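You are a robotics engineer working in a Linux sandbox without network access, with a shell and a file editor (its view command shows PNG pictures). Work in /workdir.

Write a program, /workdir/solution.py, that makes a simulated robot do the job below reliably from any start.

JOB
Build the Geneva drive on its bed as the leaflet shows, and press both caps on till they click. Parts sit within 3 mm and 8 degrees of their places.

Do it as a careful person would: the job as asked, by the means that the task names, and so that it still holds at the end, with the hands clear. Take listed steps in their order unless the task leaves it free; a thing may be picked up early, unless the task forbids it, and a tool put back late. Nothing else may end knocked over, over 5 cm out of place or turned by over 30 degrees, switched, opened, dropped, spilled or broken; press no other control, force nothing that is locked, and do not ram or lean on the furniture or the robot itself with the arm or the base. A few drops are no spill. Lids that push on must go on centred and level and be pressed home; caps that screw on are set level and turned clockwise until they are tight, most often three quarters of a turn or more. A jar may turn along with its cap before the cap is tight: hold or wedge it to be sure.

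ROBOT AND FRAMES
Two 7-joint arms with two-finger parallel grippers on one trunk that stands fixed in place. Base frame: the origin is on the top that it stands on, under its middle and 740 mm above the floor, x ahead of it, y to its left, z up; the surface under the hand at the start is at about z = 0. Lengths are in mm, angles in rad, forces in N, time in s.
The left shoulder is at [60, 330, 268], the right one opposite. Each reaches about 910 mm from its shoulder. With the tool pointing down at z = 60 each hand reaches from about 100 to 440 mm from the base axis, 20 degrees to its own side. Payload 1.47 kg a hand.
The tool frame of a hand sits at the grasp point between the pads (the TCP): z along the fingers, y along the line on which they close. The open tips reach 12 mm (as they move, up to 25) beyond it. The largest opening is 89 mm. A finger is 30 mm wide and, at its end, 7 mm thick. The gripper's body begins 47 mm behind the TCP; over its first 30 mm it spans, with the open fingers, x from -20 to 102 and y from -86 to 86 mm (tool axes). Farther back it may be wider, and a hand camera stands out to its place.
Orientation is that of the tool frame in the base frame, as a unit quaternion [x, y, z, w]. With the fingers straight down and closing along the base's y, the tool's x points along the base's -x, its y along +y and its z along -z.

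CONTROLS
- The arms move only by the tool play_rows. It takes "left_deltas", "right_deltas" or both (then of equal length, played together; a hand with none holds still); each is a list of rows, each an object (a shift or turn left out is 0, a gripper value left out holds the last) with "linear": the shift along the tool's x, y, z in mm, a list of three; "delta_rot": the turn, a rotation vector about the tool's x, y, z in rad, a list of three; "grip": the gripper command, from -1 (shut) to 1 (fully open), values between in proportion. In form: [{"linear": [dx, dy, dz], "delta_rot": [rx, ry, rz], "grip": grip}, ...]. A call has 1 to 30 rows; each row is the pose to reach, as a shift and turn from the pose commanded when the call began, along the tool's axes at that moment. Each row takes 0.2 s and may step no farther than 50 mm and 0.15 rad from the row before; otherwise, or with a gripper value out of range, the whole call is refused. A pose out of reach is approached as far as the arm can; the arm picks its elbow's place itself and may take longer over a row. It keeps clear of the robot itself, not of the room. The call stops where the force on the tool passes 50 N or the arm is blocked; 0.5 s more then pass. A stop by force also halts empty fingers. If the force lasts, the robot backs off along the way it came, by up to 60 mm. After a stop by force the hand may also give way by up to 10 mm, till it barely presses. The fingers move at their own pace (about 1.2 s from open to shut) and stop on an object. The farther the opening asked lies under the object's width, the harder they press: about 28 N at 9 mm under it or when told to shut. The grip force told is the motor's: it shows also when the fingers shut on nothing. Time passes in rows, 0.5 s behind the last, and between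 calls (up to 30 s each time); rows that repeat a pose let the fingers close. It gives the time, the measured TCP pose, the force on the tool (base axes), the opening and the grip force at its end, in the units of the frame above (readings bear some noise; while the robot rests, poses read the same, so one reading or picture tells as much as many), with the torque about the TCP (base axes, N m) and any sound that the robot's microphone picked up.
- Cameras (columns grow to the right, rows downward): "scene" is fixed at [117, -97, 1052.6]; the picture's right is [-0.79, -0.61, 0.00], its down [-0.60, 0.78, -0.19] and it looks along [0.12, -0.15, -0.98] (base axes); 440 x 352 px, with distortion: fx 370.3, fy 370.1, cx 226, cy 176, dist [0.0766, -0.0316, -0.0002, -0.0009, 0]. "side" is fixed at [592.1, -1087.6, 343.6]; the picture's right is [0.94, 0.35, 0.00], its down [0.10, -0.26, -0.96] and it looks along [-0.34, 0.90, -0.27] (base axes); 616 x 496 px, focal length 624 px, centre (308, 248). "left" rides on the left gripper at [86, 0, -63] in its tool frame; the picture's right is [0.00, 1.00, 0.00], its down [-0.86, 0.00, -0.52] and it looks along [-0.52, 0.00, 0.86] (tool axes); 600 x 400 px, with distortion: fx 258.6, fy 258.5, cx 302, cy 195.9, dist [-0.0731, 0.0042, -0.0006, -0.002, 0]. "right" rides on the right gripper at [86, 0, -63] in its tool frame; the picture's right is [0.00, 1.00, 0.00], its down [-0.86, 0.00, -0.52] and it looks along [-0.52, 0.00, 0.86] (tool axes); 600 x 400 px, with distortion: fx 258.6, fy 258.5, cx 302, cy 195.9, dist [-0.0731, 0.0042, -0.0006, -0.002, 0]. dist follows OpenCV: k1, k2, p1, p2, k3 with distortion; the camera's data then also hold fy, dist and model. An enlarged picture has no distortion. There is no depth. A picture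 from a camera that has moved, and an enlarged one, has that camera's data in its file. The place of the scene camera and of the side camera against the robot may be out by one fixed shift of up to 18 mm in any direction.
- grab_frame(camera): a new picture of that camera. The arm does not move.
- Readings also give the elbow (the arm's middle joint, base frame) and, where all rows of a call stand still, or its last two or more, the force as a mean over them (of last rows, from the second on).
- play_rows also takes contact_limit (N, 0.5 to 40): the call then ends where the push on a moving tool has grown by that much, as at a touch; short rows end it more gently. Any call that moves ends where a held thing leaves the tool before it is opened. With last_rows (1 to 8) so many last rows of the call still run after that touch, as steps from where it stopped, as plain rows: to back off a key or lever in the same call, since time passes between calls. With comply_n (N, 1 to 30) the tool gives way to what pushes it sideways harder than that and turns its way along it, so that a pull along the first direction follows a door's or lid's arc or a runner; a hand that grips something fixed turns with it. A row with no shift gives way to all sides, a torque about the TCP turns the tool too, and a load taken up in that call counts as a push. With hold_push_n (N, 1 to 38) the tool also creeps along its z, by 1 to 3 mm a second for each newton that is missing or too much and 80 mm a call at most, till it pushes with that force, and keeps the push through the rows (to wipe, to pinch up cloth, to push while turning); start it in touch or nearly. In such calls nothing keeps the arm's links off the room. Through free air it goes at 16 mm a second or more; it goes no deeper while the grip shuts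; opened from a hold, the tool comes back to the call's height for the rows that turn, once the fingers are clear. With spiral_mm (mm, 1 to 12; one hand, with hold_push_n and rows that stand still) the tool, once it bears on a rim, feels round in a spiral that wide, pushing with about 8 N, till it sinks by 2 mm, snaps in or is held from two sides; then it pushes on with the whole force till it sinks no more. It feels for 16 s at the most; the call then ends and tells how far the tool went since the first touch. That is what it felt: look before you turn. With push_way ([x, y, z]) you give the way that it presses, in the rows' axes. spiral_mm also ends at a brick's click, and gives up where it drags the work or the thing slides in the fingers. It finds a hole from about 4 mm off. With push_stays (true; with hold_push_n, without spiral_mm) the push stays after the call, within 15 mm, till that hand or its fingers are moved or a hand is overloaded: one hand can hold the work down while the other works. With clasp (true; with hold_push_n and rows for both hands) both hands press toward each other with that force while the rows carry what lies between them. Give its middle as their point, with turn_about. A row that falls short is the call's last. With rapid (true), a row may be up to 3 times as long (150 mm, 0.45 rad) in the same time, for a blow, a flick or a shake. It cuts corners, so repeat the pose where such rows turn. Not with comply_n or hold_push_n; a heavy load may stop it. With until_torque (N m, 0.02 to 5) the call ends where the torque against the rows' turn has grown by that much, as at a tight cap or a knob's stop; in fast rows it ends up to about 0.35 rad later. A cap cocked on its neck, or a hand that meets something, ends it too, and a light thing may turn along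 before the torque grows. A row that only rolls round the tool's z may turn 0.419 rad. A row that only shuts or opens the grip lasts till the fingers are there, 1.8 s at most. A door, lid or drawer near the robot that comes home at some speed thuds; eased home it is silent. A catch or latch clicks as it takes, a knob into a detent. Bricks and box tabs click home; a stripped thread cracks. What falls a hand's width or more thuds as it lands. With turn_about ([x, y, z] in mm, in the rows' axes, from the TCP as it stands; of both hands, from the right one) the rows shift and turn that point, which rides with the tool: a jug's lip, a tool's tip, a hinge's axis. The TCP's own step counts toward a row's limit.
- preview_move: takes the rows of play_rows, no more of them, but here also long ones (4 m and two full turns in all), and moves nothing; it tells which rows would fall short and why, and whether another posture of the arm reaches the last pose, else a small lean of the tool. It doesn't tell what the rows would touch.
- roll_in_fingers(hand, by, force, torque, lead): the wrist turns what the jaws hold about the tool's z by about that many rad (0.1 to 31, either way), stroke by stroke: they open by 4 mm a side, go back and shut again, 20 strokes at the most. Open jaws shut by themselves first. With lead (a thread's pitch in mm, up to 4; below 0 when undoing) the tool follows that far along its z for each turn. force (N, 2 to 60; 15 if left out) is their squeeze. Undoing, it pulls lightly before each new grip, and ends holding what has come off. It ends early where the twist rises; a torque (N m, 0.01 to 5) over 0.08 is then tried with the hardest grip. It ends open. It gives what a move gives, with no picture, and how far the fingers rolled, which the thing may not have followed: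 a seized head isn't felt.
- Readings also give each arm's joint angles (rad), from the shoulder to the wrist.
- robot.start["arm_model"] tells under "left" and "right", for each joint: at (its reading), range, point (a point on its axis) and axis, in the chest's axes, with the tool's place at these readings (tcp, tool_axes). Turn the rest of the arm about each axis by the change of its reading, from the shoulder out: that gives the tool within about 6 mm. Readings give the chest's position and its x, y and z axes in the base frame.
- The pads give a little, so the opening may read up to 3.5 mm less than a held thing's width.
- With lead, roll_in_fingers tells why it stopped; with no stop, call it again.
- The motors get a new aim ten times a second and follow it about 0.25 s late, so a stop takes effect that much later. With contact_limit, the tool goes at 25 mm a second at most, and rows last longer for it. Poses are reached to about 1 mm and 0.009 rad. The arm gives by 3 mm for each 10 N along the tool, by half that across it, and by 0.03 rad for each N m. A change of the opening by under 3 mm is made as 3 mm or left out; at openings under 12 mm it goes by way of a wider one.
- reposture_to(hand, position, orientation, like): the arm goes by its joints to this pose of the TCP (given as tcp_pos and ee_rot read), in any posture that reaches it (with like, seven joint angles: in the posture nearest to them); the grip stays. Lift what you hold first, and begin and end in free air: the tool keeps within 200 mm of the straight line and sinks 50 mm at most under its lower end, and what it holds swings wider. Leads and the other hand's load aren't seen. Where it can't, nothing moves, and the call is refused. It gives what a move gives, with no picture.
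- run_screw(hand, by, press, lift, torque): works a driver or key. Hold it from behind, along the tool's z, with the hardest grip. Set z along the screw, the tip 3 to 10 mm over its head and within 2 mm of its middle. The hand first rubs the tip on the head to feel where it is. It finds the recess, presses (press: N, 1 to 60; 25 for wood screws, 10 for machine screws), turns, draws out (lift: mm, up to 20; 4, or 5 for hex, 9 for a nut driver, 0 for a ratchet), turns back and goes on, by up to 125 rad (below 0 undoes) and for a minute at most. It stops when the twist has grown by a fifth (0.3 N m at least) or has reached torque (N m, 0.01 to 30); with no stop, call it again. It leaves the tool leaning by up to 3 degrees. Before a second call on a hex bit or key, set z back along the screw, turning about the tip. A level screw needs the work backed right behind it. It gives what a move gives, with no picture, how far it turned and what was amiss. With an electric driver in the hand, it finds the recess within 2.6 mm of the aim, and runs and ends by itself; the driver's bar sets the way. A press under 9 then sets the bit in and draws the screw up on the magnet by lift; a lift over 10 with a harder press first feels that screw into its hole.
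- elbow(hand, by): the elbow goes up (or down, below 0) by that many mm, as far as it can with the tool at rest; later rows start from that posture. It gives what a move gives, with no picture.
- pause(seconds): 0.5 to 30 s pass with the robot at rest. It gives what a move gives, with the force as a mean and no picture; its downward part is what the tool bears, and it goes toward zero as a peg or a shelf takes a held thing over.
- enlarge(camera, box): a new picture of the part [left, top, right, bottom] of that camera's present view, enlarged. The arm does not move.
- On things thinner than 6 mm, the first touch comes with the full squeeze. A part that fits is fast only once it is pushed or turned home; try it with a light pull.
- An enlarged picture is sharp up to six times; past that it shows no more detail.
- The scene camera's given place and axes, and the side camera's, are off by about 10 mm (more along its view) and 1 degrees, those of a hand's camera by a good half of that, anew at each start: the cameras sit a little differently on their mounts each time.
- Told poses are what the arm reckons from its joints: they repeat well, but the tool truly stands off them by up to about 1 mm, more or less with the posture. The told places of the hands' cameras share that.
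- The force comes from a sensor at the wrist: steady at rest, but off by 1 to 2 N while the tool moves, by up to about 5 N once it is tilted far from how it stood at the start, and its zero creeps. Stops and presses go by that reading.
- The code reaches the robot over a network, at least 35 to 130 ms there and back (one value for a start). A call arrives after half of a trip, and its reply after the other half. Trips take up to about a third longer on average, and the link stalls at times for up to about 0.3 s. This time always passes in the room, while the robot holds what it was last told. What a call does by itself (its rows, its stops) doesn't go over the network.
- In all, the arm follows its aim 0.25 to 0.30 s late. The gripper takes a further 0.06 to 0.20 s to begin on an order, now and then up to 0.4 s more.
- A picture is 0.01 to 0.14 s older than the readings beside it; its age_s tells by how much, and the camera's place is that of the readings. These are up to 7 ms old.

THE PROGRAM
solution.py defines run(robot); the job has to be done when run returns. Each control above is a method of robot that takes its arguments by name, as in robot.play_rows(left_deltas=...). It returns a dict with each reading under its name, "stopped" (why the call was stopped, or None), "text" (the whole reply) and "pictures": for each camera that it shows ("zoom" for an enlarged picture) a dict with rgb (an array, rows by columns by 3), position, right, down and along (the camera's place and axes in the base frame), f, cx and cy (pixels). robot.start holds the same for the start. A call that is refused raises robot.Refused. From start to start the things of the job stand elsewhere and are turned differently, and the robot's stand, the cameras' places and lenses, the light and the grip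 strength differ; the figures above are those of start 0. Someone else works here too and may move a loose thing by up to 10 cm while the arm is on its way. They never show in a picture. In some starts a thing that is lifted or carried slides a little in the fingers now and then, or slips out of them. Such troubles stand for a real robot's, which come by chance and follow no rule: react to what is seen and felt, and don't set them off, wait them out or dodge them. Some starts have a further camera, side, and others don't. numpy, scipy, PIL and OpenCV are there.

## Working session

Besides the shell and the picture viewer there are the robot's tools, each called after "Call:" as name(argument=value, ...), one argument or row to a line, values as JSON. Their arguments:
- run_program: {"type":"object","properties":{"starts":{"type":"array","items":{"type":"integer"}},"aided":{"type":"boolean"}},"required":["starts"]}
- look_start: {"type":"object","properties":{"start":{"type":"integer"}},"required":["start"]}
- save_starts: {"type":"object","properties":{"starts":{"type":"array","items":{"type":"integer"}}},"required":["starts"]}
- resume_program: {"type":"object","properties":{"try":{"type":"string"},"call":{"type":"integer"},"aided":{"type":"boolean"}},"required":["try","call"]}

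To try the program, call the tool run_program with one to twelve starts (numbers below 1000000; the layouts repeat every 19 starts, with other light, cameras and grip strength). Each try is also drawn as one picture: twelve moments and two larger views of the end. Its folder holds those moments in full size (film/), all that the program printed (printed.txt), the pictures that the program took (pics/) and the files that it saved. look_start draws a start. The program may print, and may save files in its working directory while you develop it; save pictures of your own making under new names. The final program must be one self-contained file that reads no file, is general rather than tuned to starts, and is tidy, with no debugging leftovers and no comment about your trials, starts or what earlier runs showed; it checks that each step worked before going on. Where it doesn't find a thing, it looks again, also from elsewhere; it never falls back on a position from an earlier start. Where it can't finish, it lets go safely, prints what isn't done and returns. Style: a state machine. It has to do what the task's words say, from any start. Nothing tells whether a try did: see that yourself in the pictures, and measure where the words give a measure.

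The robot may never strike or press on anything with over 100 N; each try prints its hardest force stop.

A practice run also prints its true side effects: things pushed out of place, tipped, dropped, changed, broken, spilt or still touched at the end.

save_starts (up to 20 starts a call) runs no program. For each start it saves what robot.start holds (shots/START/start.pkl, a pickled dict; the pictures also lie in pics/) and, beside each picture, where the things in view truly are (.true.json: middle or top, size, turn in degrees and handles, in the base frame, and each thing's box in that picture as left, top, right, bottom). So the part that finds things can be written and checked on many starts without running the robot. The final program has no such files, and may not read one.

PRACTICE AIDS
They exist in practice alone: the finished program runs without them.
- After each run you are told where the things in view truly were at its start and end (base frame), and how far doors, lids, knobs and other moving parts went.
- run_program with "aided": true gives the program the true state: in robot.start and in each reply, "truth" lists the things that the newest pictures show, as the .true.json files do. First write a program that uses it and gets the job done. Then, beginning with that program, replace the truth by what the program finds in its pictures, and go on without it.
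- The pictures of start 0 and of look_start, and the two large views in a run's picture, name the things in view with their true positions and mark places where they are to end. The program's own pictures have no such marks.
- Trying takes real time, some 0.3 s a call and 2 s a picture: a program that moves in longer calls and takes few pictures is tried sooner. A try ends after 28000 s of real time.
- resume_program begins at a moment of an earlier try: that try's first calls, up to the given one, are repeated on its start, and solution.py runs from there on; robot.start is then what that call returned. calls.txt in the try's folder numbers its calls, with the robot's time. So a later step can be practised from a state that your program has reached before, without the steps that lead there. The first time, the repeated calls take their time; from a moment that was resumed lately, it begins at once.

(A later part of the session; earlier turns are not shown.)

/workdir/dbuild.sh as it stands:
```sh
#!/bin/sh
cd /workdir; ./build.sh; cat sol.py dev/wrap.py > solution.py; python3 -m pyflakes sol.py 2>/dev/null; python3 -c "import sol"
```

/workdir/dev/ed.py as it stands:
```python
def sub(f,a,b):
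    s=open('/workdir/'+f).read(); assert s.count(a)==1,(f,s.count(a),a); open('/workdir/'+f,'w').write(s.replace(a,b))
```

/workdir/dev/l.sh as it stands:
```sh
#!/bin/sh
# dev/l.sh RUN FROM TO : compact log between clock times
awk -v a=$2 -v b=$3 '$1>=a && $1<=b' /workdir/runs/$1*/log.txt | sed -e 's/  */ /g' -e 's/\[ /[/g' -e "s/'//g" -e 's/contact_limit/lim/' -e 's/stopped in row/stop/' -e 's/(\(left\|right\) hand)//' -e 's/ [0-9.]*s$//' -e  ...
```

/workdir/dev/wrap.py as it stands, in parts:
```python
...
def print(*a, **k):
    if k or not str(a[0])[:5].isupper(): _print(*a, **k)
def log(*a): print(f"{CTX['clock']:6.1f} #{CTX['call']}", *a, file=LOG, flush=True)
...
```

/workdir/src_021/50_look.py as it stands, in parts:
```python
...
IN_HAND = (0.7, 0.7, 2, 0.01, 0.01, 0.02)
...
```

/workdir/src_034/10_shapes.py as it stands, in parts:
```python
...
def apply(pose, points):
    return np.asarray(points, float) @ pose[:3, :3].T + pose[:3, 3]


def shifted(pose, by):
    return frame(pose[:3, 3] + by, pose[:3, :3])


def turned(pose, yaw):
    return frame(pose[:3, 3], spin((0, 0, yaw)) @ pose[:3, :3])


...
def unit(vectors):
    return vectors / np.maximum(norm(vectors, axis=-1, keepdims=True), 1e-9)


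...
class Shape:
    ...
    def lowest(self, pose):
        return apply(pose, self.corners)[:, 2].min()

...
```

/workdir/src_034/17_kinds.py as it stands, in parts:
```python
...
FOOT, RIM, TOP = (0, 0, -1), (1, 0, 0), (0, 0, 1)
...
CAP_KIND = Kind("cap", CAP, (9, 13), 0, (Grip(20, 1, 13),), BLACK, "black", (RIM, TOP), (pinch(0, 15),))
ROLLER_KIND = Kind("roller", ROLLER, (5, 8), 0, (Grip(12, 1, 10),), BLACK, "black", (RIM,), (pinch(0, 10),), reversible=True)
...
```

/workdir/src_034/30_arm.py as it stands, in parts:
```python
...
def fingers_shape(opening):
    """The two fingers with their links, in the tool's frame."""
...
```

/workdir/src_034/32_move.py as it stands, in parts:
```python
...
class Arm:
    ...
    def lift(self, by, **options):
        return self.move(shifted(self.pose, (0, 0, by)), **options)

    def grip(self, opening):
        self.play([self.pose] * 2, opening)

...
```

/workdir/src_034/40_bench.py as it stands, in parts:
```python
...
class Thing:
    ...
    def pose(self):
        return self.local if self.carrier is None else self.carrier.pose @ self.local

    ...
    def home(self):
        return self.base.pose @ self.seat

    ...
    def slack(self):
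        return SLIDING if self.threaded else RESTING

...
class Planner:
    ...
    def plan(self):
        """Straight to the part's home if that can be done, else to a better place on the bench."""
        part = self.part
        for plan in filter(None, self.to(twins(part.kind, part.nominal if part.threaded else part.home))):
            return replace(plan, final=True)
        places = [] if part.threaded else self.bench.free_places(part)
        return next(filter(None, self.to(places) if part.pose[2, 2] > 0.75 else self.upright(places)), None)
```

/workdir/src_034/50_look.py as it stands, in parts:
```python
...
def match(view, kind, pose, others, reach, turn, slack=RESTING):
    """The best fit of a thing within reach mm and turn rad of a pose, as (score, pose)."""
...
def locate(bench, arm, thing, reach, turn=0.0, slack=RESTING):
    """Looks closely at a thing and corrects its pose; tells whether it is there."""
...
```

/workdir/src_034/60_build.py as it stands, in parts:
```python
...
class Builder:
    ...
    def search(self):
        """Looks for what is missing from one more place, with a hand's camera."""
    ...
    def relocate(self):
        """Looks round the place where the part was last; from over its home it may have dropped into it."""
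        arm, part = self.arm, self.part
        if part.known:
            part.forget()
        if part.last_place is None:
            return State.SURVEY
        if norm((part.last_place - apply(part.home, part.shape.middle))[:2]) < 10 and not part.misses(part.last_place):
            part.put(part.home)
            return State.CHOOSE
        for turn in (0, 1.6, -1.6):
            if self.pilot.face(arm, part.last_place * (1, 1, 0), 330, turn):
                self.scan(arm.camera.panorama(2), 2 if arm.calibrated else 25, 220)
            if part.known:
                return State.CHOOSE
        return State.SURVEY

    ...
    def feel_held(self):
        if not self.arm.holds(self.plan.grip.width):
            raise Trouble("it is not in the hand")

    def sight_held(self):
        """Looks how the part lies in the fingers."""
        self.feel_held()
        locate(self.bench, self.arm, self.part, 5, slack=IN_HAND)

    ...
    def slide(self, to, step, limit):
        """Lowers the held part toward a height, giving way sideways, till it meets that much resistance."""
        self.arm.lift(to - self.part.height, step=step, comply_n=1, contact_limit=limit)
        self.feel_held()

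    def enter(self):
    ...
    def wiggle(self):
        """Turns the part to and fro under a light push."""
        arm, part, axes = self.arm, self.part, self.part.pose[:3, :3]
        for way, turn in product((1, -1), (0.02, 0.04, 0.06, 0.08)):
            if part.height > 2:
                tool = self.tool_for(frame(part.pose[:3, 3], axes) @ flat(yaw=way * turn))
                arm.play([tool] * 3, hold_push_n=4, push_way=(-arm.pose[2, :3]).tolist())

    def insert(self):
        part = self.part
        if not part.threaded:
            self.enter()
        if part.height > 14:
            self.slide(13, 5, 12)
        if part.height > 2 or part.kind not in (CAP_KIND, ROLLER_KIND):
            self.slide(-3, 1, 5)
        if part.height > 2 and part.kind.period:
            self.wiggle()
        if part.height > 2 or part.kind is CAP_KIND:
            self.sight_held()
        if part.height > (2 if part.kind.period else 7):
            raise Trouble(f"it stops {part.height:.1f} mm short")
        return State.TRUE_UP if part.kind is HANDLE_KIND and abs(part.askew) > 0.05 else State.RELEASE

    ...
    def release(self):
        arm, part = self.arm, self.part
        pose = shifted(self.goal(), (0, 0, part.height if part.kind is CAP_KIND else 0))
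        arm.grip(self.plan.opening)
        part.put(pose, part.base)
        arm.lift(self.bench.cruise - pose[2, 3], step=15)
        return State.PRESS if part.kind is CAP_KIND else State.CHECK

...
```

```bash
cd /workdir; dev/l.sh 034_start114 128 175 230; echo; dev/l.sh 034_start125 360 420 230
```

```text
 131.3 #104 play r 7 [-0.3 0.1 87.7] {lim: 5} p [447.9 -77.2 28.5] F [0. -0.2 -0.1] o 37.3 
 131.3 #105 fit26 tall collar 0.83 moved [1. -0.1 0. ] [0. 0. -0.9] err [1.3 0.1 -0.5] 0.0 tilt 0
 132.3 #106 play r 1 [0.3 -0.4 0.9] p [447.5 -77.4 26.8] F [0.1 -0.3 0. ] o 37.3 
 133.9 #107 play r 2 [0. -0. 0.] p [447.5 -77.4 26.9] F [0. -0.2 0. ] o 25.6 
 135.1 #108 play r 3 [-0. 0. -23.] p [447.8 -77.1 50.9] F [0. -0.2 -0.7] o 25.6 
 135.1 #108 CARRY tall collar 
 136.4 #110 play r 2 [12.1 77.5 0.5] p [437.2 -155.1 50.1] F [0.2 -0.1 -0.8] o 25.6 
 138.0 #111 play r 5 [0. 0. -64.8] p [438. -154.6 114.9] F [0.2 -0.1 -0.5] o 25.6 
 140.3 #113 play r 8 [-77. 217.1 -9.2] p [310.6 -346.4 124.5] F [0.3 -0.1 -0.6] o 25.6 
 140.3 #114 fit27 tall collar 0.85 moved [-0.2 0.5 0. ] [-0.5 1. 0.4] err [-0.1 -0.1 0.1] 0.0 tilt 0
 140.3 #115 fit28 bed 0.70 moved [0.1 -0.2 -0. ] [0. -0. 0.] err [-0.2 -0.2 1.5] -0.4 tilt 0
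 140.3 #115 ALIGN tall collar 
 141.4 #116 play r 1 [0.6 1.2 9.6] p [311.1 -348.1 115.2] F [0.2 -0.2 -0.5] o 25.6 rel [0.1 0.5 73.4] [-0.3 -0.1 0.3]
 142.3 #118 play r 1 [-0.1 -0.4 4.4] {lim: 5} p [311.3 -348.1 111. ] F [0.1 -0.2 -0.7] o 25.6 rel [0.4 0.2 69.2] [0.3 -0.3 -0.3]
 142.3 #119 fit29 tall collar 0.85 moved [-0.2 -0.1 -0.2] [0.1 -0. 0.6] err [-0. 0.4 -0.6] 0.0 tilt 1
 142.3 #120 fit30 bed 0.64 moved [0.2 -0.1 -0. ] [0. -0. -0.] err [0. -0.3 1.5] -0.4 tilt 0
 142.3 #120 INSERT tall collar 
 143.7 #121 play r 2 [0. -0.4 5. ] {lim: 5} p [311.2 -347.8 106.1] F [0.1 -0.2 -0.6] o 25.6 rel [-0.5 0.1 64.1] [0. 0.5 0.4]
 147.3 #122 play r 15 [-0.1 0.1 14.1] {comply_n: 1, lim: 8} p [311.4 -347.7 91.8] F [0.1 -0.4 -0.7] o 25.6 rel [-0.2 0.1 49.8] [-0.1 0.3 0.4]
 149.5 #123 play r 8 [-0.4 0.1 36.8] {comply_n: 1, lim: 12} p [311.6 -347.6 54.9] F [-0.3 -3.2 -0.4] o 25.6 rel [-0. -0. 12.9] [-0.1 0.3 0.4]
 150.8 #124 play r 16 [-0.2 0. 15.9] {comply_n: 1, lim: 5} p [311.7 -347.4 52.4] F [0.2 -0.7 -0.8] o 25.6 stop 4 : LIMIT; the commanded pose now lies on the rows line, as far along as the tool got rel [0.1 -0.2 10.4] [-0.1 0.3 0.4
 150.8 #125 fit31 tall collar 0.87 moved [-0.2 -0.3 0.3] [0.1 0.4 0.5] err [0. -0.3 0.1] 0.0 tilt 1
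 150.8 #125 !! Trouble it stops 10.7 mm short
 150.8 #125 RECOVER tall collar 
 153.1 #126 paus r 0 {seconds: 1.5} p [311.7 -347.4 52.5] F [0. -0.5 -0.9] o 25.6 
 156.1 #127 play r 12 [0.7 -0.2 -62.5] p [311.4 -348. 115.6] F [0.1 0. -0.7] o 25.6 
 156.1 #127 CARRY tall collar 
 157.4 #129 play r 3 [0.1 -0.7 -9.2] p [311.9 -346.6 124.5] F [0. -0.1 -0.8] o 25.6 
 157.4 #130 fit32 tall collar 0.85 moved [-0.1 0. -0.3] [-0.1 -0.4 -0.8] err [0.3 0.4 -0. ] 0.0 tilt 1
 157.4 #131 fit33 bed 0.69 moved [-0.3 0.1 -0. ] [0. -0. -0.] err [-0.3 -0.2 1.5] -0.4 tilt 0
 157.4 #131 ALIGN tall collar 
 158.5 #132 play r 1 [-0.6 0.7 9.4] p [310.8 -347.7 114.9] F [0.1 -0.1 -0.8] o 25.6 rel [-0.4 0.6 72.9] [-0.2 -0.3 0.2]
 159.5 #134 play r 1 [0.5 -0.5 3.9] {lim: 5} p [312.4 -346.9 111.8] F [0.1 -0.1 -0.6] o 25.6 rel [0.9 -0.4 69.8] [-0.1 0.2 -0.2]
 159.5 #135 fit34 tall collar 0.86 moved [-0.1 0. -0. ] [0. 0. 0.1] err [-0.4 0.2 0.2] 0.0 tilt 1
 159.5 #136 fit35 bed 0.64 moved [0.2 -0.2 -0. ] [0. -0. -0.] err [-0.1 -0.4 1.5] -0.4 tilt 0
 159.5 #136 INSERT tall collar 
 160.8 #137 play r 2 [-0.7 0.7 5.7] {lim: 5} p [310.8 -347.9 105.8] F [0.1 -0.1 -0.6] o 25.6 rel [-0.9 0.2 63.8] [0.5 0.1 -0.1]
 164.3 #138 play r 14 [-0.2 0.2 13.8] {comply_n: 1, lim: 8} p [311.3 -347.9 91.8] F [0. 0. -0.8] o 25.6 rel [-0.4 0.2 49.8] [0.5 0.1 -0.1]
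 166.5 #139 play r 8 [-0.6 0.5 36.8] {comply_n: 1, lim: 12} p [311.4 -348.1 54.4] F [0.6 0.3 -0.9] o 25.6 rel [-0.3 0.4 12.4] [0.5 0.1 -0.1]
 170.2 #140 play r 16 [-0.3 0.2 15.4] {comply_n: 1, lim: 5} p [311.5 -348.1 41.9] F [-0.2 0.1 0.2] o 25.6 stop 16 : LIMIT; the commanded pose now lies on the rows line, as far along as the tool got rel [-0.2 0.4 -0.1] [0.4 0.1 -0.
 170.2 #140 RELEASE tall collar 
 171.7 #141 play r 2 [0. 0. 0.] p [311.5 -348.1 41.8] F [-0.1 -0. -0.1] o 37.3 rel [-0.2 0.4 -0.2] [0.4 0.1 -0.1]
 173.2 #142 play r 5 [1.3 -0.8 -73.1] p [311.3 -348.2 115. ] F [0.1 0. -0.4] o 37.3 
 173.2 #142 CHECK tall collar 

 361.4 #295 play l 1 [1.2 3.3 0.8] p [427.4 115.9 167.6] F [-0.5 0.1 0.5] o 22.4 
 366.1 #297 play l 10 [-0.2 -0.8 100. ] {lim: 5} p [426.1 116.7 67.6] F [-0.4 0.1 0.7] o 22.4 
 366.1 #298 fit84 pointer 0.78 moved [0.3 0.2 0. ] [0. 0. -0.2] err [0.9 0.3 -0.5] 0.4 tilt 0
 367.0 #299 play l 1 [0.7 0.7 -0. ] p [427.6 116.4 67.6] F [-0.7 0.4 0.3] o 22.4 
 368.4 #300 play l 2 [0. -0. 0.] p [427.6 116.4 67.5] F [-0.7 0.5 0.3] o 12.0 
 369.9 #301 play l 5 [-0. 0. -32.] p [426.6 116.9 99.1] F [-0.5 0.5 -0.1] o 12.0 
 369.9 #301 CARRY pointer 
 370.8 #303 play l 1 [15.9 10.5 -0. ] p [446.9 115.1 99.8] F [-0.5 0.2 0.1] o 12.0 
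 372.5 #304 play l 6 [-0. -0. -68.] p [446. 115.2 167.1] F [-0.1 0.1 -0.2] o 12.0 
 375.0 #306 play l 9 [115.3 74.5 -10.9] p [583.3 125.8 178.2] F [-0.6 0.3 0.2] o 12.0 
 375.0 #307 fit85 pointer 0.48 moved [-0.4 1. -0.6] [-1. 0.2 -0.4] err [0.2 1.8 10.6] -0.7 tilt 5
 375.0 #308 fit86 bed 0.80 moved [-0.3 0.3 0. ] [0. 0. -0.1] err [0.4 0. 1.5] 0.5 tilt 0
 375.0 #308 ALIGN pointer 
 376.0 #309 play l 1 [-1.7 -0.5 9.5] p [582.5 123.7 168.9] F [-0.4 0.3 0.4] o 12.0 rel [-0.2 -0.1 93.8] [0.1 -0.3 -0.1]
 379.5 #311 play l 5 [-0.6 -0.3 70.8] {lim: 5} p [582.7 123.9 97.8] F [-0.3 0.3 0.3] o 12.0 rel [-0.3 -0.4 22.7] [-0.2 0.2 -0.1]
 379.5 #312 fit87 pointer 0.56 moved [0.1 1.7 -5.3] [1.3 0.3 -0.1] err [-0.4 3. 4.7] -0.8 tilt 5
 379.5 #313 fit88 bed 0.79 moved [-0.1 -0. 0. ] [0. -0. 0.] err [0.3 -0. 1.5] 0.5 tilt 0
 379.5 #313 INSERT pointer 
 380.6 #314 play l 1 [-0.7 -0.4 -0.3] {lim: 5} p [581.7 123.7 97.8] F [-0.5 0.4 0.2] o 12.0 rel [0.8 -0.6 17.7] [0.2 -0. 0.3]
 383.9 #315 play l 14 [0.1 -0.2 13.7] {comply_n: 1, lim: 8} p [582.1 125.5 86.8] F [-1.1 2.7 5.3] o 12.0 rel [2.7 -0. 6.7] [0.3 -0.1 0.2]
 385.9 #316 play l 10 [0.1 -0.1 9.7] {comply_n: 1, lim: 5} p [582.5 125.8 84. ] F [-0.5 1. 1.4] o 12.0 stop 8 : LIMIT; the commanded pose now lies on the rows line, as far along as the tool got rel [2.8 0.4 3.9] [0.2 -0.1 0.1]
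 387.1 #317 play l 3 [-0. 0. 0.] {hold_push_n: 4} p [582.5 126.2 84. ] F [-1.8 1.7 3.8] o 12.0 rel [3.2 0.2 3.9] [0.1 0. 0.8]
 388.3 #318 play l 3 [-0. -0.1 -0. ] {hold_push_n: 4} p [582.3 126.6 84.1] F [-2.8 3.2 3.9] o 12.3 rel [3.8 0.1 4. ] [0.3 -0.1 2.4]
 389.4 #319 play l 3 [0.2 0. -0. ] {hold_push_n: 4} p [581.7 127.3 83.9] F [-3.1 3.6 4.1] o 12.3 rel [4. -0.6 3.8] [-0.2 0.1 3.6]
 390.6 #320 play l 3 [-0.4 -0.2 0. ] {hold_push_n: 4} p [581.6 127.2 83.9] F [-4.3 5. 4.7] o 12.3 rel [4.7 -0.5 3.8] [0.5 -0. 4.5]
 391.8 #321 play l 3 [0.5 -0.3 -0. ] {hold_push_n: 4} p [582. 126.8 84. ] F [-1.7 2.1 2.9] o 12.0 rel [3.7 0.7 3.9] [0.1 -0.5 -0.7]
 393.0 #322 play l 3 [-0.1 0.4 0. ] {hold_push_n: 4} p [582.6 126.6 84.1] F [-2.7 2.8 4.1] o 12.0 rel [3.7 0.6 4. ] [0.2 -0.2 -2.1]
 394.1 #323 play l 3 [0.1 0.1 -0. ] {hold_push_n: 4} p [582.8 126.7 84.2] F [-2.8 3. 4. ] o 12.0 rel [3.6 0.6 4.1] [0.1 -0.1 -3.3]
 395.3 #324 play l 3 [-0.1 -0.1 0. ] {hold_push_n: 4} p [582.8 126.7 84.1] F [-1.3 3.5 3.2] o 12.0 rel [3.8 0.6 4. ] [0.2 -0.2 -4.1]
 395.3 #325 fit89 pointer 0.78 moved [0.2 -1. -1.8] [1.2 0.5 1.7] err [0.3 3.2 2.4] 0.1 tilt 1
 395.3 #325 !! Trouble it stops 2.6 mm short
 395.3 #325 RECOVER pointer 
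 397.5 #326 paus l 0 {seconds: 1.5} p [582.8 126.7 84.1] F [-1.2 3.5 3.1] o 12.0 
 401.4 #327 play l 17 [-0.9 0.9 -91.1] p [582.2 126.1 174. ] F [-0.2 0.3 0. ] o 12.0 
 401.4 #327 CARRY pointer 
 402.4 #328 play l 2 [-0. 0. -1.2] p [582.4 126.2 175.1] F [-0.2 0.2 0.1] o 12.0 
 403.6 #330 play l 3 [-1.3 -0. -9.9] p [582.4 124.5 185. ] F [-0.2 0.2 0. ] o 12.0 
 403.6 #331 fit90 pointer 0.73 moved [0.4 -1.3 -0.5] [-1.6 -0.7 -0.5] err [0.3 1.7 2.3] -0.1 tilt 1
 403.6 #332 fit91 bed 0.82 moved [-0. -0. 0.] [-0. -0. 0.1] err [0.3 -0. 1.5] 0.6 tilt 0
 403.6 #332 ALIGN pointer 
 404.7 #333 play l 1 [0.9 -0.6 8.9] p [581.9 125.7 175.8] F [-0.3 0.3 0.1] o 12.0 rel [0.7 0.2 93.3] [0.1 -0.2 -0. ]
 408.9 #335 play l 5 [-0.3 -0.8 70.3] {lim: 5} p [581.7 125.1 105.8] F [-0.3 0.4 0.4] o 12.0 rel [0.1 -0. 23.3] [0.1 -0.2 -0. ]
 408.9 #336 fit92 pointer 0.76 moved [-0.1 -0.9 -0.6] [0.8 -0. -0.1] err [0.4 1.6 1.9] 0.4 tilt 2
 408.9 #337 fit93 bed 0.80 moved [-0.4 0.1 0. ] [0. -0. 0.] err [-0.1 0. 1.5] 0.6 tilt 0
 408.9 #337 INSERT pointer 
 410.3 #338 play l 2 [1.6 -0.1 4.9] {lim: 5} p [582.6 127.1 100.9] F [-0.4 0.2 0.2] o 12.0 rel [0.4 0.8 18. ] [0. 0.2 0.2]
 413.9 #339 play l 15 [0.3 -0.1 14. ] {comply_n: 1, lim: 8} p [582.3 127.5 87.4] F [-0.1 0.3 0.2] o 12.0 rel [0.9 0.6 4.5] [0.1 0.1 0.2]
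 415.7 #340 play l 8 [0.1 -0.1 7.5] {comply_n: 1, lim: 5} p [582.3 127.4 84.4] F [-0.6 0.3 0.7] o 12.0 stop 7 : LIMIT; the commanded pose now lies on the rows line, as far along as the tool got rel [0.7 0.5 1.5] [0. 0.2 0.2]
 415.7 #340 RELEASE pointer 
 417.9 #341 play l 2 [0. 0. 0.] p [581.6 126.9 83.4] F [-0.4 0.3 0.6] o 23.1 rel [0.2 -0.2 0.5] [0. 0.2 0.2]
 419.8 #342 play l 7 [-1.9 0.5 -93.5] p [581.4 126.7 177.5] F [-0.2 0. 0.2] o 23.1 
 419.8 #342 CHECK pointer 
```

```bash
cd /workdir; cat src/50_look.py src/22_fit.py
```

```text
# ------------------------------------------------------------------ looking


def screens(bench, arm, thing):
    """What may hide a thing from an arm's camera."""
    near = [other for other in (bench.bed, bench.block, *bench.parts)
            if other.known and other is not thing and norm(other.middle - thing.middle) < other.shape.radius + thing.shape.radius + 60]
    return [(fingers_shape(round(arm.opening)), arm.pose)] + [(other.shape, other.pose) for other in near]


def surroundings(shape, pose, reach):
    corners = apply(pose, shape.corners)
    return np.vstack([corners + step for step in reach * np.array([(1, 0, 0), (-1, 0, 0), (0, 1, 0), (0, -1, 0)])])


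def weigh_range(view, shape, seen, expected, slack):
    """Moves a fitted pose along the line of sight toward the expected one, as a thing's size tells its range only roughly."""
    middle = apply(seen, shape.middle)
    ray, error = middle - view.eye, middle - apply(expected, shape.middle)
    weighed = ray / np.square(slack[:3])
    return shifted(seen, -ray * (weighed @ error) / (weighed @ ray + (shape.radius / 0.2) ** 2))


def match(view, kind, pose, others, reach, turn, slack=RESTING):
    """The best fit of a thing within reach mm and turn rad of a pose, as (score, pose)."""
    shape, turn = kind.shape, min(turn, kind.period / 2)
    turns = np.linspace(-turn, turn, 2 * round(turn / 0.06) + 1) if turn > 0.03 else [0]

    def fitted(start):
        end = refine(view, shape, start, slack, others)
        return support(view, shape, end, others), end

    def merit(fit):
        return fit[0] - 0.06 * (norm(apply(fit[1], shape.middle) - apply(pose, shape.middle)) / max(reach, 2.5)) ** 2

    ranges = (-1.8, -0.9, 0, 0.9, 1.8) if slack[2] > 3 else [0]
    toward = unit(view.eye - apply(pose, shape.middle))
    poses = [shifted(turned(pose, yaw), toward * step * slack[2]) for yaw in turns for step in ranges]
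    starts = [start for _, start in sweep(view, shape, poses, reach, others, 55)[:3]]
    coarse = view.reduced(int(np.clip(shape.radius * view.scale(pose[:3, 3]) / 50, 1, 4)))
    starts += [refine(coarse, shape, start, slack, others) for start in starts[:2]]
    best = max(map(fitted, [pose, *starts]), key=merit)
    if len(turns) > 1 and kind is not BED_KIND:
        centred = frame(best[1][:3, 3], pose[:3, :3])
        starts = [turned(centred, yaw) for yaw in np.arange(-turn, turn, 0.03)]
        starts.sort(key=lambda start: -support(coarse, shape, start, others))
        best = max([best, *map(fitted, starts[:2])], key=merit)
    return best[0], weigh_range(view, shape, best[1], pose, slack)


def locate(bench, arm, thing, reach, turn=0.0, slack=RESTING):
    """Looks closely at a thing and corrects its pose; tells whether it is there."""
    view = arm.camera.close_up(surroundings(thing.shape, thing.pose, reach + 6))
    score, pose = match(view, thing.kind, thing.pose, screens(bench, arm, thing), reach, turn, slack)
    if score > 0.45:
        thing.put(pose, thing.carrier)
    return score > 0.45


def leaning(down):
    """The least turn that makes a direction point down."""
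    axis = np.cross(down, FOOT)
    return spin(np.arctan2(norm(axis), np.dot(down, FOOT)) * (unit(axis) if axis.any() else np.array([0, 1, 0])))


def closed_in(view, shape, pose):
    """A rough pose drawn to the edges in a view."""
    coarse = view.reduced(int(np.clip(shape.radius * view.scale(pose[:3, 3]) / 35, 1, 6)))
    for picture in (coarse, coarse, view):
        pose = refine(picture, shape, pose, TUMBLED)
    return pose


def guesses(view, kind, place, reach):
    """The likeliest poses of a part that lies anyhow near a place, as one view has them."""
    shape, pixel, level = kind.shape, view.project(place), max(place[2] - 10, 10)

    def swept(downs, floor, step, size):
        poses = []
        for down in downs:
            stance = shape.standing(leaning(down))
            x, y, _ = view.on_plane(pixel, floor + apply(stance, shape.middle)[2])[0]
            poses += [flat(x, y, floor, yaw) @ stance for yaw in (kind.turns(step) if down in (FOOT, TOP) else np.arange(0, TAU, step))]
        return [pose for _, pose in sweep(view, shape, poses, reach, (), size)]

    slants = [(np.sin(lean) * np.cos(way), np.sin(lean) * np.sin(way), -np.cos(lean))
              for lean in np.arange(0.3, np.pi if kind.sides else 1, 0.35) for way in kind.turns(0.35 / np.sin(lean))]
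    starts = [pose for down in (FOOT, *kind.sides) for rise in (-10, 8, 30) for pose in swept([down], level + rise, 0.1, 30)[:2]]
    poses = [closed_in(view, shape, pose) for pose in starts + swept(slants, level, 0.2, 16)[:50]]
    poses.sort(key=lambda pose: (0.4 - support(view, shape, pose)) * len(view.edges(shape, pose, 4)[0]))
    return [pose for k, pose in enumerate(poses) if all(abs(pose - other)[:3, 2].max() > 0.1 for other in poses[:k])][:5] + poses[1:3]


def triangulate(views, shape, poses):
    """One pose from those that several views give."""
    middles = np.array([apply(pose, shape.middle) for pose in poses])
    across = np.array([np.eye(3) - 0.99 * np.outer(ray, ray) for ray in unit(middles - [view.eye for view in views])])
    middle = np.linalg.solve(across.sum(0), np.einsum("kij,kj", across, middles))
    rotation = Rotation.from_matrix([pose[:3, :3] for pose in poses]).mean().as_matrix()
    return frame(middle - rotation @ shape.middle, rotation)


def find_pose(looks, kind, near, reach):
    """The best fit to several (view, screens) of a part that lies anyhow near a pose, as (score, pose)."""
    shape, views, fits = kind.shape, [view for view, _ in looks], []
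    for pose in [near] + [pose for view in views for pose in guesses(view, kind, apply(near, shape.middle), reach)]:
        pose = triangulate(views, shape, [closed_in(view, shape, sweep(view, shape, [pose], reach, (), 25)[0][1]) for view in views])
        for _ in range(2):
            seen = [refine(view, shape, pose, SETTLED, others) for view, others in looks]
            pose = triangulate(views, shape, seen)
        backed, shown, whole = np.sum([np.array([support(view, shape, at, others), 1, 0]) * len(view.edges(shape, at, 4, others)[0])
                                       + (0, 0, len(view.edges(shape, at, 4)[0])) for (view, others), at in zip(looks, seen)], axis=0)
        if all(norm(apply(pose, shape.middle) - apply(at, other.middle)) > 9 for other, at in looks[0][1]):
            fits.append((backed - 0.4 * max(shown, whole / 2), backed / max(shown, whole / 2, 1), pose))
    _, score, pose = max(fits, key=itemgetter(0), default=(0, 0, near))
    pose = max(pose @ kind.flips, key=lambda pose: pose[2, 2])
    if abs(pose[2, 2]) > 0.997:
        pose = nudged(pose, np.r_[0, 0, 0, rotvec(leaning(-pose[:3, 2] * np.sign(pose[2, 2])))], apply(pose, shape.middle))
    return score, shifted(pose, (0, 0, -shape.lowest(pose) * (shape.lowest(pose) < 3)))


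def chart_of(bench, view):
    """A wide picture's chart, without the robot."""
    chart = Chart(view, np.vstack([MAST] + [arm.balls(arm.joints) for arm in bench.arms]))
    for arm in bench.arms:
        for prism in fingers_shape(round(arm.opening)).prisms:
            chart.cover(Shape(prism), arm.pose)
    return chart


def leads(bench, view, part):
    """Where to look for a strayed part, as (strength, place): where a wide picture has its shape or colour, and where it fell."""
    chart, (inner, outer) = chart_of(bench, view), part.kind.spot
    kind = replace(part.kind, spot=(min(inner, 7) if part.kind.sides else inner, outer), rest=0)
    likeness = chart.likeness(kind.tint)
    if bench.leaflet.known:
        chart.cover(LEAFLET, bench.leaflet.pose @ LEAFLET_LEAN)
    pieces = [(prism, thing.pose) for thing in bench.things([bench.block] * (part.kind is POINTER_KIND)) for prism in thing.shape.prisms]
    for prism, pose in [piece for piece in pieces if chart.sample(likeness, apply(piece[1], piece[0].top_points(3))).mean() > 0.4]:
        chart.cover(Shape(prism), pose)
    found = [(0.55 * strength, place) for strength, place in chart.spots(kind, likeness, 6)]
    for prism, pose in pieces:
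        chart.cover(Shape(prism), pose)
    chart.cover_beyond()
    found += chart.spots(kind, likeness, 6)
    found += [(score + 0.3, apply(pose, part.shape.middle)) for score, pose in chart.candidates(part.kind) if score > 0.53]
    below = bench.landing(np.r_[part.last_place[:2], 10], np.r_[part.last_place[:2], 200])
    return [(strength, bench.landing(place, view.eye)) for strength, place in found] + [(0.5 if below[2] > 10 else 0.3, below)]


def take_stock(bench, view, wanted, doubt):
    """Searches a wide picture for the wanted things, and for loose ones that are no longer where they were."""
    chart = chart_of(bench, view)
    if not bench.leaflet.known or bench.leaflet.doubt > doubt + 4:
        score, pose = chart.leaflet()
        if score > 1.1:
            bench.leaflet.put(pose, doubt=doubt + 4)
    if bench.leaflet.known:
        chart.cover(LEAFLET, bench.leaflet.pose @ LEAFLET_LEAN)
    for thing in bench.things():
        if thing in wanted and chart.is_bare(thing.shape, thing.pose):
            thing.forget()
        else:
            chart.cover(thing.shape, thing.pose)
    for kinds in SEARCH_ORDER:
        offers = [(score, thing, pose) for thing in wanted if thing.kind in kinds and not thing.known
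                  for score, pose in chart.candidates(thing.kind) if score > 0.53]
        for _, thing, pose in sorted(offers, key=lambda offer: -offer[0]):
            middle = apply(pose, thing.shape.middle)
            if not thing.known and chart.sample(chart.seen, middle) and thing.misses(middle) < 2:
                thing.put(pose, doubt=doubt)
                chart.cover(thing.shape, pose)
                bench.ground.append(middle[:2])
                if thing.kind is POINTER_KIND and not thing.handled:
                    bench.block.put(shifted(pose, (0, 0, -thing.kind.rest)), doubt=doubt)
                    chart.cover(BLOCK, bench.block.pose)


def align_scene(bench, camera, view):
    """Corrects the scene camera's place by the bed, whose pose is known well; tells whether that worked."""
    others = [(thing.shape, thing.pose) for thing in bench.parts if thing.fitted]
    score, pose = match(view, BED_KIND, bench.bed.pose, others, 60, 0.06, (15, 15, 12, 0.015, 0.015, 0.03))
    if score < 0.45:
        return False
    step = inv(view.pose) @ bench.bed.pose @ inv(pose) @ view.pose
    view.pose, camera.fix = view.pose @ step, camera.fix @ step
    return True


def fit_mount(sightings, bed):
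    """From pairs of a told camera place and the bed's pose before that camera: the camera's fix, the bed's pose, each misfit."""
    marks = np.vstack([np.c_[rectangle(200, 120), np.full(4, 15)], [(CRANK_POST, 0, 76), (STAR_POST, 0, 76)]])
    trust = np.r_[np.full(3, 0.2), np.full(3, 80), np.array([1, 1, 100]) / (0.7 + bed.doubt)]

    def unpack(figures):
        return frame(figures[:3], spin(figures[3:6])), bed.pose @ flat(figures[6], figures[7], 0, figures[8])

    def errors(figures):
        fix, place = unpack(figures)
        return np.array([apply(told @ fix @ seen, marks) - apply(place, marks) for told, seen in sightings])

    best = least_squares(lambda figures: np.r_[errors(figures).ravel(), figures * trust], np.zeros(9),
                         x_scale=[1, 1, 1, 0.005, 0.005, 0.005, 1, 1, 0.005]).x
    return *unpack(best), np.abs(errors(best)).max((1, 2))


def nudged(pose, step, pivot):
    """The pose shifted by step[:3] and turned by step[3:] about the pivot."""
    turn = spin(step[3:])
    return frame(turn @ (pose[:3, 3] - pivot) + pivot + step[:3], turn @ pose[:3, :3])


def pixel_jacobian(view, points, normals, pivot):
    """How far each edge point moves along its normal as its body shifts and turns about the pivot."""
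    local = (points - view.eye) @ view.pose[:3, :3]
    push = np.c_[normals, -(normals * local[:, :2]).sum(1) / local[:, 2]] * view.f / local[:, 2:]
    push = push @ view.pose[:3, :3].T
    return np.c_[push, np.cross(points - pivot, push)]


def settle(jacobian, offsets, clarity, stiffness, drift, widths):
    """The step that lays most edge points on edges, found with an ever narrower tolerance."""
    step = np.zeros(jacobian.shape[1])
    for width in widths:
        pull = clarity * np.exp(-0.5 * ((offsets - (jacobian @ step)[:, None]) / width) ** 2)
        total = pull.sum(1) + 1e-9
        weight = total / (total + 0.3) / width ** 2
        step = np.linalg.solve(jacobian.T * weight @ jacobian + stiffness,
                               jacobian.T @ (weight * (pull * offsets).sum(1) / total) - stiffness @ drift)
    return step


def support(view, shape, pose, others=()):
    """The share of the shape's edges that the picture backs; less if few of them are in view."""
    _, pixels, normals = view.edges(shape, pose, 4, others)
    if len(pixels) < 8:
        return 0.0
    offsets, clarity = view.peaks(pixels, normals, 4)
    near = np.abs(offsets) < max(1.2, 0.35 * view.scale(pose[:3, 3]))
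    return float((clarity * near).max(1).sum() / max(len(pixels), 30))


def refine(view, shape, pose, slack, others=()):
    """Fits the pose to the edges in the view; slack is how far each of its six figures may be off."""
    stiffness = np.diag(1 / np.asarray(slack, float) ** 2)
    first = pose
    for widths in (np.geomspace(4, 1, 8), np.geomspace(1.5, 0.7, 6), np.full(4, 0.7)):
        pivot = apply(pose, shape.middle)
        points, pixels, normals = view.edges(shape, pose, 4, others)
        if not len(points):
            break
        drift = np.r_[pivot - apply(first, shape.middle), rotvec(pose @ inv(first))]
        step = settle(pixel_jacobian(view, points, normals, pivot), *view.peaks(pixels, normals, 8), stiffness, drift, widths)
        pose = nudged(pose, step, pivot)
    return pose


def sweep(view, shape, poses, reach, others=(), size=40):
    """Slides each pose by up to reach mm across the picture; gives (score, pose) of its best place."""
    centre = apply(poses[0], shape.middle)
    scale = view.scale(centre)
    shrink = min(1.0, size / (shape.radius * scale))
    slide = int(reach * scale * shrink) + 1
    half = slide + int(2.2 * shape.radius * scale * shrink) + 2
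    origin = view.project(centre) - half / shrink
    tone = cv2.GaussianBlur(view.tone, (0, 0), 0.5 / shrink) if shrink < 0.7 else view.tone
    patch = cv2.warpAffine(tone, np.c_[np.eye(2) * shrink, -origin * shrink], (2 * half + 1,) * 2, borderMode=cv2.BORDER_REPLICATE)
    dx, dy = cv2.Sobel(patch, -1, 1, 0, scale=0.125), cv2.Sobel(patch, -1, 0, 1, scale=0.125)
    xx, xy, yy = (dx * dx).sum(2), (dx * dy).sum(2), (dy * dy).sum(2)
    maps = []
    for angle in np.arange(12) * np.pi / 12:
        c, s = np.cos(angle), np.sin(angle)
        across = c * c * xx + 2 * c * s * xy + s * s * yy
        maps.append(((across / (xx + yy + 1e-9)) ** 4 * across / (across + 0.04 ** 2)).astype(np.float32))
    found = []
    for pose in poses:
        _, pixels, normals = view.edges(shape, pose, 2.5 / shrink, others)
        cells = np.round((pixels - origin) * shrink).astype(int) - slide
        bins = np.round(np.arctan2(normals[:, 1], normals[:, 0]) / (np.pi / 12)).astype(int) % 12
        inside = ((cells >= 0) & (cells <= 2 * (half - slide))).all(1)
        total = np.zeros((2 * slide + 1,) * 2, np.float32)
        for (u, v), k in zip(cells[inside], bins[inside]):
            total += maps[k][v:v + 2 * slide + 1, u:u + 2 * slide + 1]
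        _, best, _, at = cv2.minMaxLoc(total)
        middle = apply(pose, shape.middle)
        moved = view.on_plane(view.project(middle) + (np.array(at) - slide) / shrink, middle[2])[0]
        found.append((best / max(inside.sum(), 20), shifted(pose, moved - middle)))
    return sorted(found, key=lambda item: -item[0])
```

```bash
cd /workdir; cat > dev/ih.py <<'EOF'
import re,glob,sys,numpy as np
n=0
for run in sys.argv[1:]:
  for f in sorted(glob.glob(f'runs/{run}_*/log.txt')):
    st=''
    for l in open(f):
        m=re.match(r'\s*[\d.]+ #\d+ ([A-Z_]+) (.*)',l)
        if m: st=m[1]; part=m[2].strip()
        m=re.search(r'fit(\d+) (.*?) (\d\.\d\d) moved \[(.*?)\] \[(.*?)\] err \[(.*?)\] (\S+) tilt (\d+)',l)
        if m and st in('CARRY','ALIGN','SET_DOWN') and m[2]==part:
            n+=1
            e=np.array(m[6].split(),float); mv=np.array(m[4].split(),float); r=np.array(m[5].split(),float)
            if np.abs(e).max()>2.5 or np.abs(mv).max()>2 or float(m[3])<0.55 or np.abs(r).max()>4: print(f.split('/')[1],st,m[1],m[2],m[3],'mv',mv,r,'err',e,m[8])
print(n)
EOF
python3 dev/ih.py 029 033 034
```

```text
029_start101 CARRY 25 short collar 0.89 mv [ 0.7 -0.5 -2.1] [-0.3  1.1 -0.4] err [ 0.8 -0.2  1.1] 0
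029_start103 CARRY 69 tall collar 0.90 mv [ 0.   0.5 -0.2] [-0.2  0.7  0.1] err [-93.2 134.8  97. ] 0
029_start103 ALIGN 71 tall collar 0.91 mv [ 0.3 -0.5  0.5] [-0.   0.   0.3] err [-93.2 133.6  83.4] 0
029_start103 CARRY 77 crank wheel 0.78 mv [ 0.2  0.5 -3.9] [-0.5  0.2 -5. ] err [229.4 -76.7  94.2] 0
029_start103 ALIGN 79 crank wheel 0.78 mv [ 0.  -0.1  0.3] [ 0.  -0.1  0.2] err [227.8 -76.8  83.9] 0
029_start104 CARRY 65 roller 0.86 mv [ 0.   0.4 -0.2] [-1.7  5.1 -0.2] err [-1.6 -0.1  0.1] 4
029_start104 CARRY 85 star wheel 0.83 mv [ 1.1  0.3 -3.6] [-0.  -0.2  0.3] err [-0.7 -0.1  1.3] 1
029_start108 CARRY 68 star wheel 0.79 mv [ 0.4  0.1 -3.5] [-0.1  0.2  0.8] err [0.6 0.3 1.1] 0
033_start109 CARRY 92 pointer 0.74 mv [-0.   0.6 -2.1] [ 2.3  1.4 -0.3] err [0.5 0.1 0.2] 1
033_start109 CARRY 100 cap 0.89 mv [-0.2  0.2  3.9] [ 0.2 -0.3 -0.1] err [-0.  -0.5  0.6] 1
033_start114 CARRY 27 tall collar 0.84 mv [ 0.1 -0.1 -3.2] [-0.4  0.9  0.4] err [ 0.9 -0.5  0.4] 1
033_start114 CARRY 92 pointer 0.54 mv [ 0.1  0.4 -2.5] [-2.7  2.3  0.8] err [-0.2  0.8  9.5] 2
033_start114 ALIGN 94 pointer 0.56 mv [ 0.5  0.6 -3.4] [-1.8  1.4  0.3] err [-0.3  0.1  6. ] 2
033_start115 CARRY 34 crank wheel 0.78 mv [-0.6 -0.2 -3.7] [-0.7  0.   2.1] err [-0.3  0.1  1.1] 1
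033_start118 CARRY 65 star wheel 0.80 mv [ 0.3  0.1 -4.8] [ 0.1  0.9 -0.2] err [-0.2 -0.4  1.1] 1
034_start103 CARRY 97 pointer 0.80 mv [ 0.9  0.1 -3. ] [-0.  -1.1  0.1] err [-0.5 -0.1  1.7] 2
034_start114 SET_DOWN 75 handle 0.82 mv [-0.8 -0.2 -4.6] [ 9.5  1.6 -0.9] err [ 0.2  0.  -3.9] 96
034_start114 CARRY 89 handle 0.75 mv [-0.5 -1.4 -2.9] [-5.7  4.2  0.1] err [ 1.   0.5 -1.7] 8
034_start121 CARRY 34 crank wheel 0.68 mv [ 0.6 -0.  -4.9] [-0.1  0.7  1.6] err [ 0.2 -0.7  0.7] 0
034_start123 CARRY 105 pointer 0.80 mv [ 0.7  0.7 -3.6] [ 1.1 -1.9 -0.1] err [-0.   0.5  0.9] 3
034_start125 CARRY 63 handle 0.84 mv [ 0.2  0.1 -1. ] [ 4.1 -0.1  1.9] err [-0.   0.5 -0.3] 5
034_start125 CARRY 85 pointer 0.48 mv [-0.4  1.  -0.6] [-1.   0.2 -0.4] err [ 0.2  1.8 10.6] 5
034_start125 ALIGN 87 pointer 0.56 mv [ 0.1  1.7 -5.3] [ 1.3  0.3 -0.1] err [-0.4  3.   4.7] 5
034_start128 CARRY 66 star wheel 0.83 mv [ 0.6 -1.1 -5.6] [0.1 0.1 0.5] err [ 1.1 -0.3  0.4] 0
699
```

```bash
cd /workdir; cat dev/reg.py; python3 - <<'EOF'
import sys; sys.path.insert(0,'dev')
from ed import sub
sub('src/50_look.py','''    ranges = (-1.8, -0.9, 0, 0.9, 1.8) if slack[2] > 3 else [0]
    toward = unit(view.eye - apply(pose, shape.middle))
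    poses = [shifted(turned(pose, yaw), toward * step * slack[2]) for yaw in turns for step in ranges]
''','''    ranges = np.outer((-1.8, -0.9, 0, 0.9, 1.8), slack[2] * unit(view.eye - apply(pose, shape.middle)))
    sags = np.outer((0, 6, 12) if slack == IN_HAND else 0, FOOT)
    poses = [shifted(turned(pose, yaw), shift) for yaw in turns for shift in (ranges if slack[2] > 3 else sags)]
''')
sub('src/60_build.py','''        locate(self.bench, self.arm, self.part, 5, slack=IN_HAND)''','''        locate(self.bench, self.arm, self.part, 7, slack=IN_HAND)''')
sub('src/60_build.py','''        self.arm.lift(to - self.part.height, step=step, comply_n=1, contact_limit=limit)
        self.feel_held()
''','''        arm, part = self.arm, self.part
        way = part.height - to
        if not part.kind.period:    # a ring drops the last bit by itself, so the fingertips keep off what is under it
            way = min(way, fingers_shape(self.plan.grip.width).lowest(arm.pose) - part.home[2, 3] - 3)
        if way > 0:
            arm.lift(-way, step=step, comply_n=1, contact_limit=limit)
        self.feel_held()
''')
sub('src/60_build.py','''        if part.height > 2 or part.kind not in (CAP_KIND, ROLLER_KIND):
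            self.slide(-3, 1, 5)
        if part.height > 2 and part.kind.period:
            self.wiggle()
        if part.height > 2 or part.kind is CAP_KIND:
            self.sight_held()
        if part.height > (2 if part.kind.period else 7):
''','''        self.slide(-3, 1, 5)
        enough = 2 if part.kind.period else 7
        if part.height > enough and part.kind.period:
            self.wiggle()
        if part.height > enough or part.kind is CAP_KIND:
            self.sight_held()
        if part.height > enough:
''')
sub('src/60_build.py','''        arm.lift(self.bench.cruise - pose[2, 3], step=15)
''','''        arm.lift(self.bench.cruise - pose[2, 3], step=15, opening=self.plan.opening)
''')
EOF
./dbuild.sh
```

```text
# regression of match over stored fits: python3 dev/reg.py 'glob' [kinds,comma] [states]
from fits import *
import sys, multiprocessing as mp, collections
from pl import NM
cv2.setNumThreads(1)
def one(f):
    d=pickle.load(open(f,'rb'))
    if d['state'] in('examine','calibrate','survey') or (KS and d['kind'] not in KS) or (not KS and d['kind']=='bed'): return
    d=load(f); K=d['K']; T=[t for t in d['truth'] if t['name']==NM[K.name]]
    if not T: return
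    t=min(T,key=lambda t:norm(apply(d['pose'],K.shape.middle)-t['centre']))
    if norm(apply(d['pose'],K.shape.middle)-t['centre'])>8 or t['tilt']>20: good=False
    else: good=True
    sc,p=sol.match(d['view'],K,d['start'],d['screens'],*d['args'],**d['kw'])
    return f,K.name,d['state'],good,sc,apply(p,K.shape.middle)-t['centre'],apply(d['pose'],K.shape.middle)-t['centre']
KS=sys.argv[2].split(',') if len(sys.argv)>2 else None
if __name__=='__main__':
    R=[r for r in mp.Pool(2).map(one,sorted(glob.glob(f'runs/{sys.argv[1]}/fit*.pkl')),8) if r]
    pickle.dump(R,open('v/reg.pkl','wb'))
    G=collections.defaultdict(list)
    for r in R: G[r[1],r[3]].append(r)
    for (k,good),rs in sorted(G.items()):
        s=np.array([r[4] for r in rs]); e=np.array([r[5] for r in rs]); o=np.array([r[6] for r in rs])
        if good: print(f'{k:13s} n {len(rs):3d} score min {s.min():.2f} p5 {np.percentile(s,5):.2f} med {np.median(s):.2f} | xy rms {np.sqrt((e[:,:2]**2).sum(1).mean()):.2f} ({np.sqrt((o[:,:2]**2).sum(1).mean()):.2f}) max {norm(e[:,:2],axis=1).max():.1f} ({norm(o[:,:2],axis=1).max():.1f}) | z rms {e[:,2].std():.2f} ({o[:,2].std():.2f}) max {abs(e[:,2]).max():.1f} ({abs(o[:,2]).max():.1f})', min(rs,key=lambda r:r[4])[0][5:-4], min(rs,key=lambda r:r[4])[2])
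        else: print(f'{k:13s} WRONG n {len(rs)} score max {s.max():.2f} med {np.median(s):.2f}')
```

```bash
cd /workdir; sed -i 's/        if way > 0:/        if way > 1:/' src/60_build.py; ./dbuild.sh; sed -e "s/    d=load(f); K=/    if d['state'] not in ('carry','align') or d['args'][-1]!=IN_HAND: return\n    d=load(f); d['args']=(7,0,IN_HAND); K=/" -e 's/>8 or/>14 or/' dev/reg.py > dev/reg2.py; time python3 dev/reg2.py '03[34]_*'
```

```text
cap           n  88 score min 0.81 p5 0.84 med 0.89 | xy rms 0.95 (0.95) max 2.2 (2.2) | z rms 0.43 (0.43) max 1.6 (1.6) 034_start121/fit102 align
crank wheel   n  46 score min 0.68 p5 0.70 med 0.74 | xy rms 0.80 (0.80) max 1.7 (1.7) | z rms 0.59 (0.59) max 1.5 (1.5) 034_start121/fit034 carry
dial          n  46 score min 0.69 p5 0.70 med 0.76 | xy rms 0.95 (0.95) max 1.7 (1.7) | z rms 0.38 (0.38) max 0.9 (0.9) 033_start112/fit104 carry
handle        n  46 score min 0.63 p5 0.66 med 0.78 | xy rms 0.86 (0.85) max 1.7 (1.7) | z rms 0.56 (0.56) max 1.7 (1.7) 034_start101/fit069 align
pointer       n  48 score min 0.64 p5 0.68 med 0.76 | xy rms 0.95 (1.02) max 2.1 (3.1) | z rms 0.98 (2.20) max 5.1 (10.6) 033_start118/fit095 carry
roller        n  47 score min 0.79 p5 0.82 med 0.86 | xy rms 0.97 (0.97) max 2.0 (2.0) | z rms 0.35 (0.35) max 0.9 (0.9) 033_start114/fit051 carry
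short collar  n  48 score min 0.84 p5 0.85 med 0.90 | xy rms 0.83 (0.85) max 1.8 (1.8) | z rms 0.39 (0.39) max 1.2 (1.2) 033_start114/fit021 align
star wheel    n  46 score min 0.72 p5 0.73 med 0.79 | xy rms 0.87 (0.87) max 1.7 (1.7) | z rms 0.51 (0.51) max 1.7 (1.7) 033_start112/fit086 align
tall collar   n  50 score min 0.84 p5 0.85 med 0.90 | xy rms 0.77 (0.77) max 1.7 (1.7) | z rms 0.41 (0.41) max 1.1 (1.1) 033_start114/fit027 carry
real	0m45.573s
user	1m29.447s
sys	0m0.598s
```

```bash
cd /workdir; python3 -c "import solution" ; rm -f log.txt
```

```text
(no output)
```

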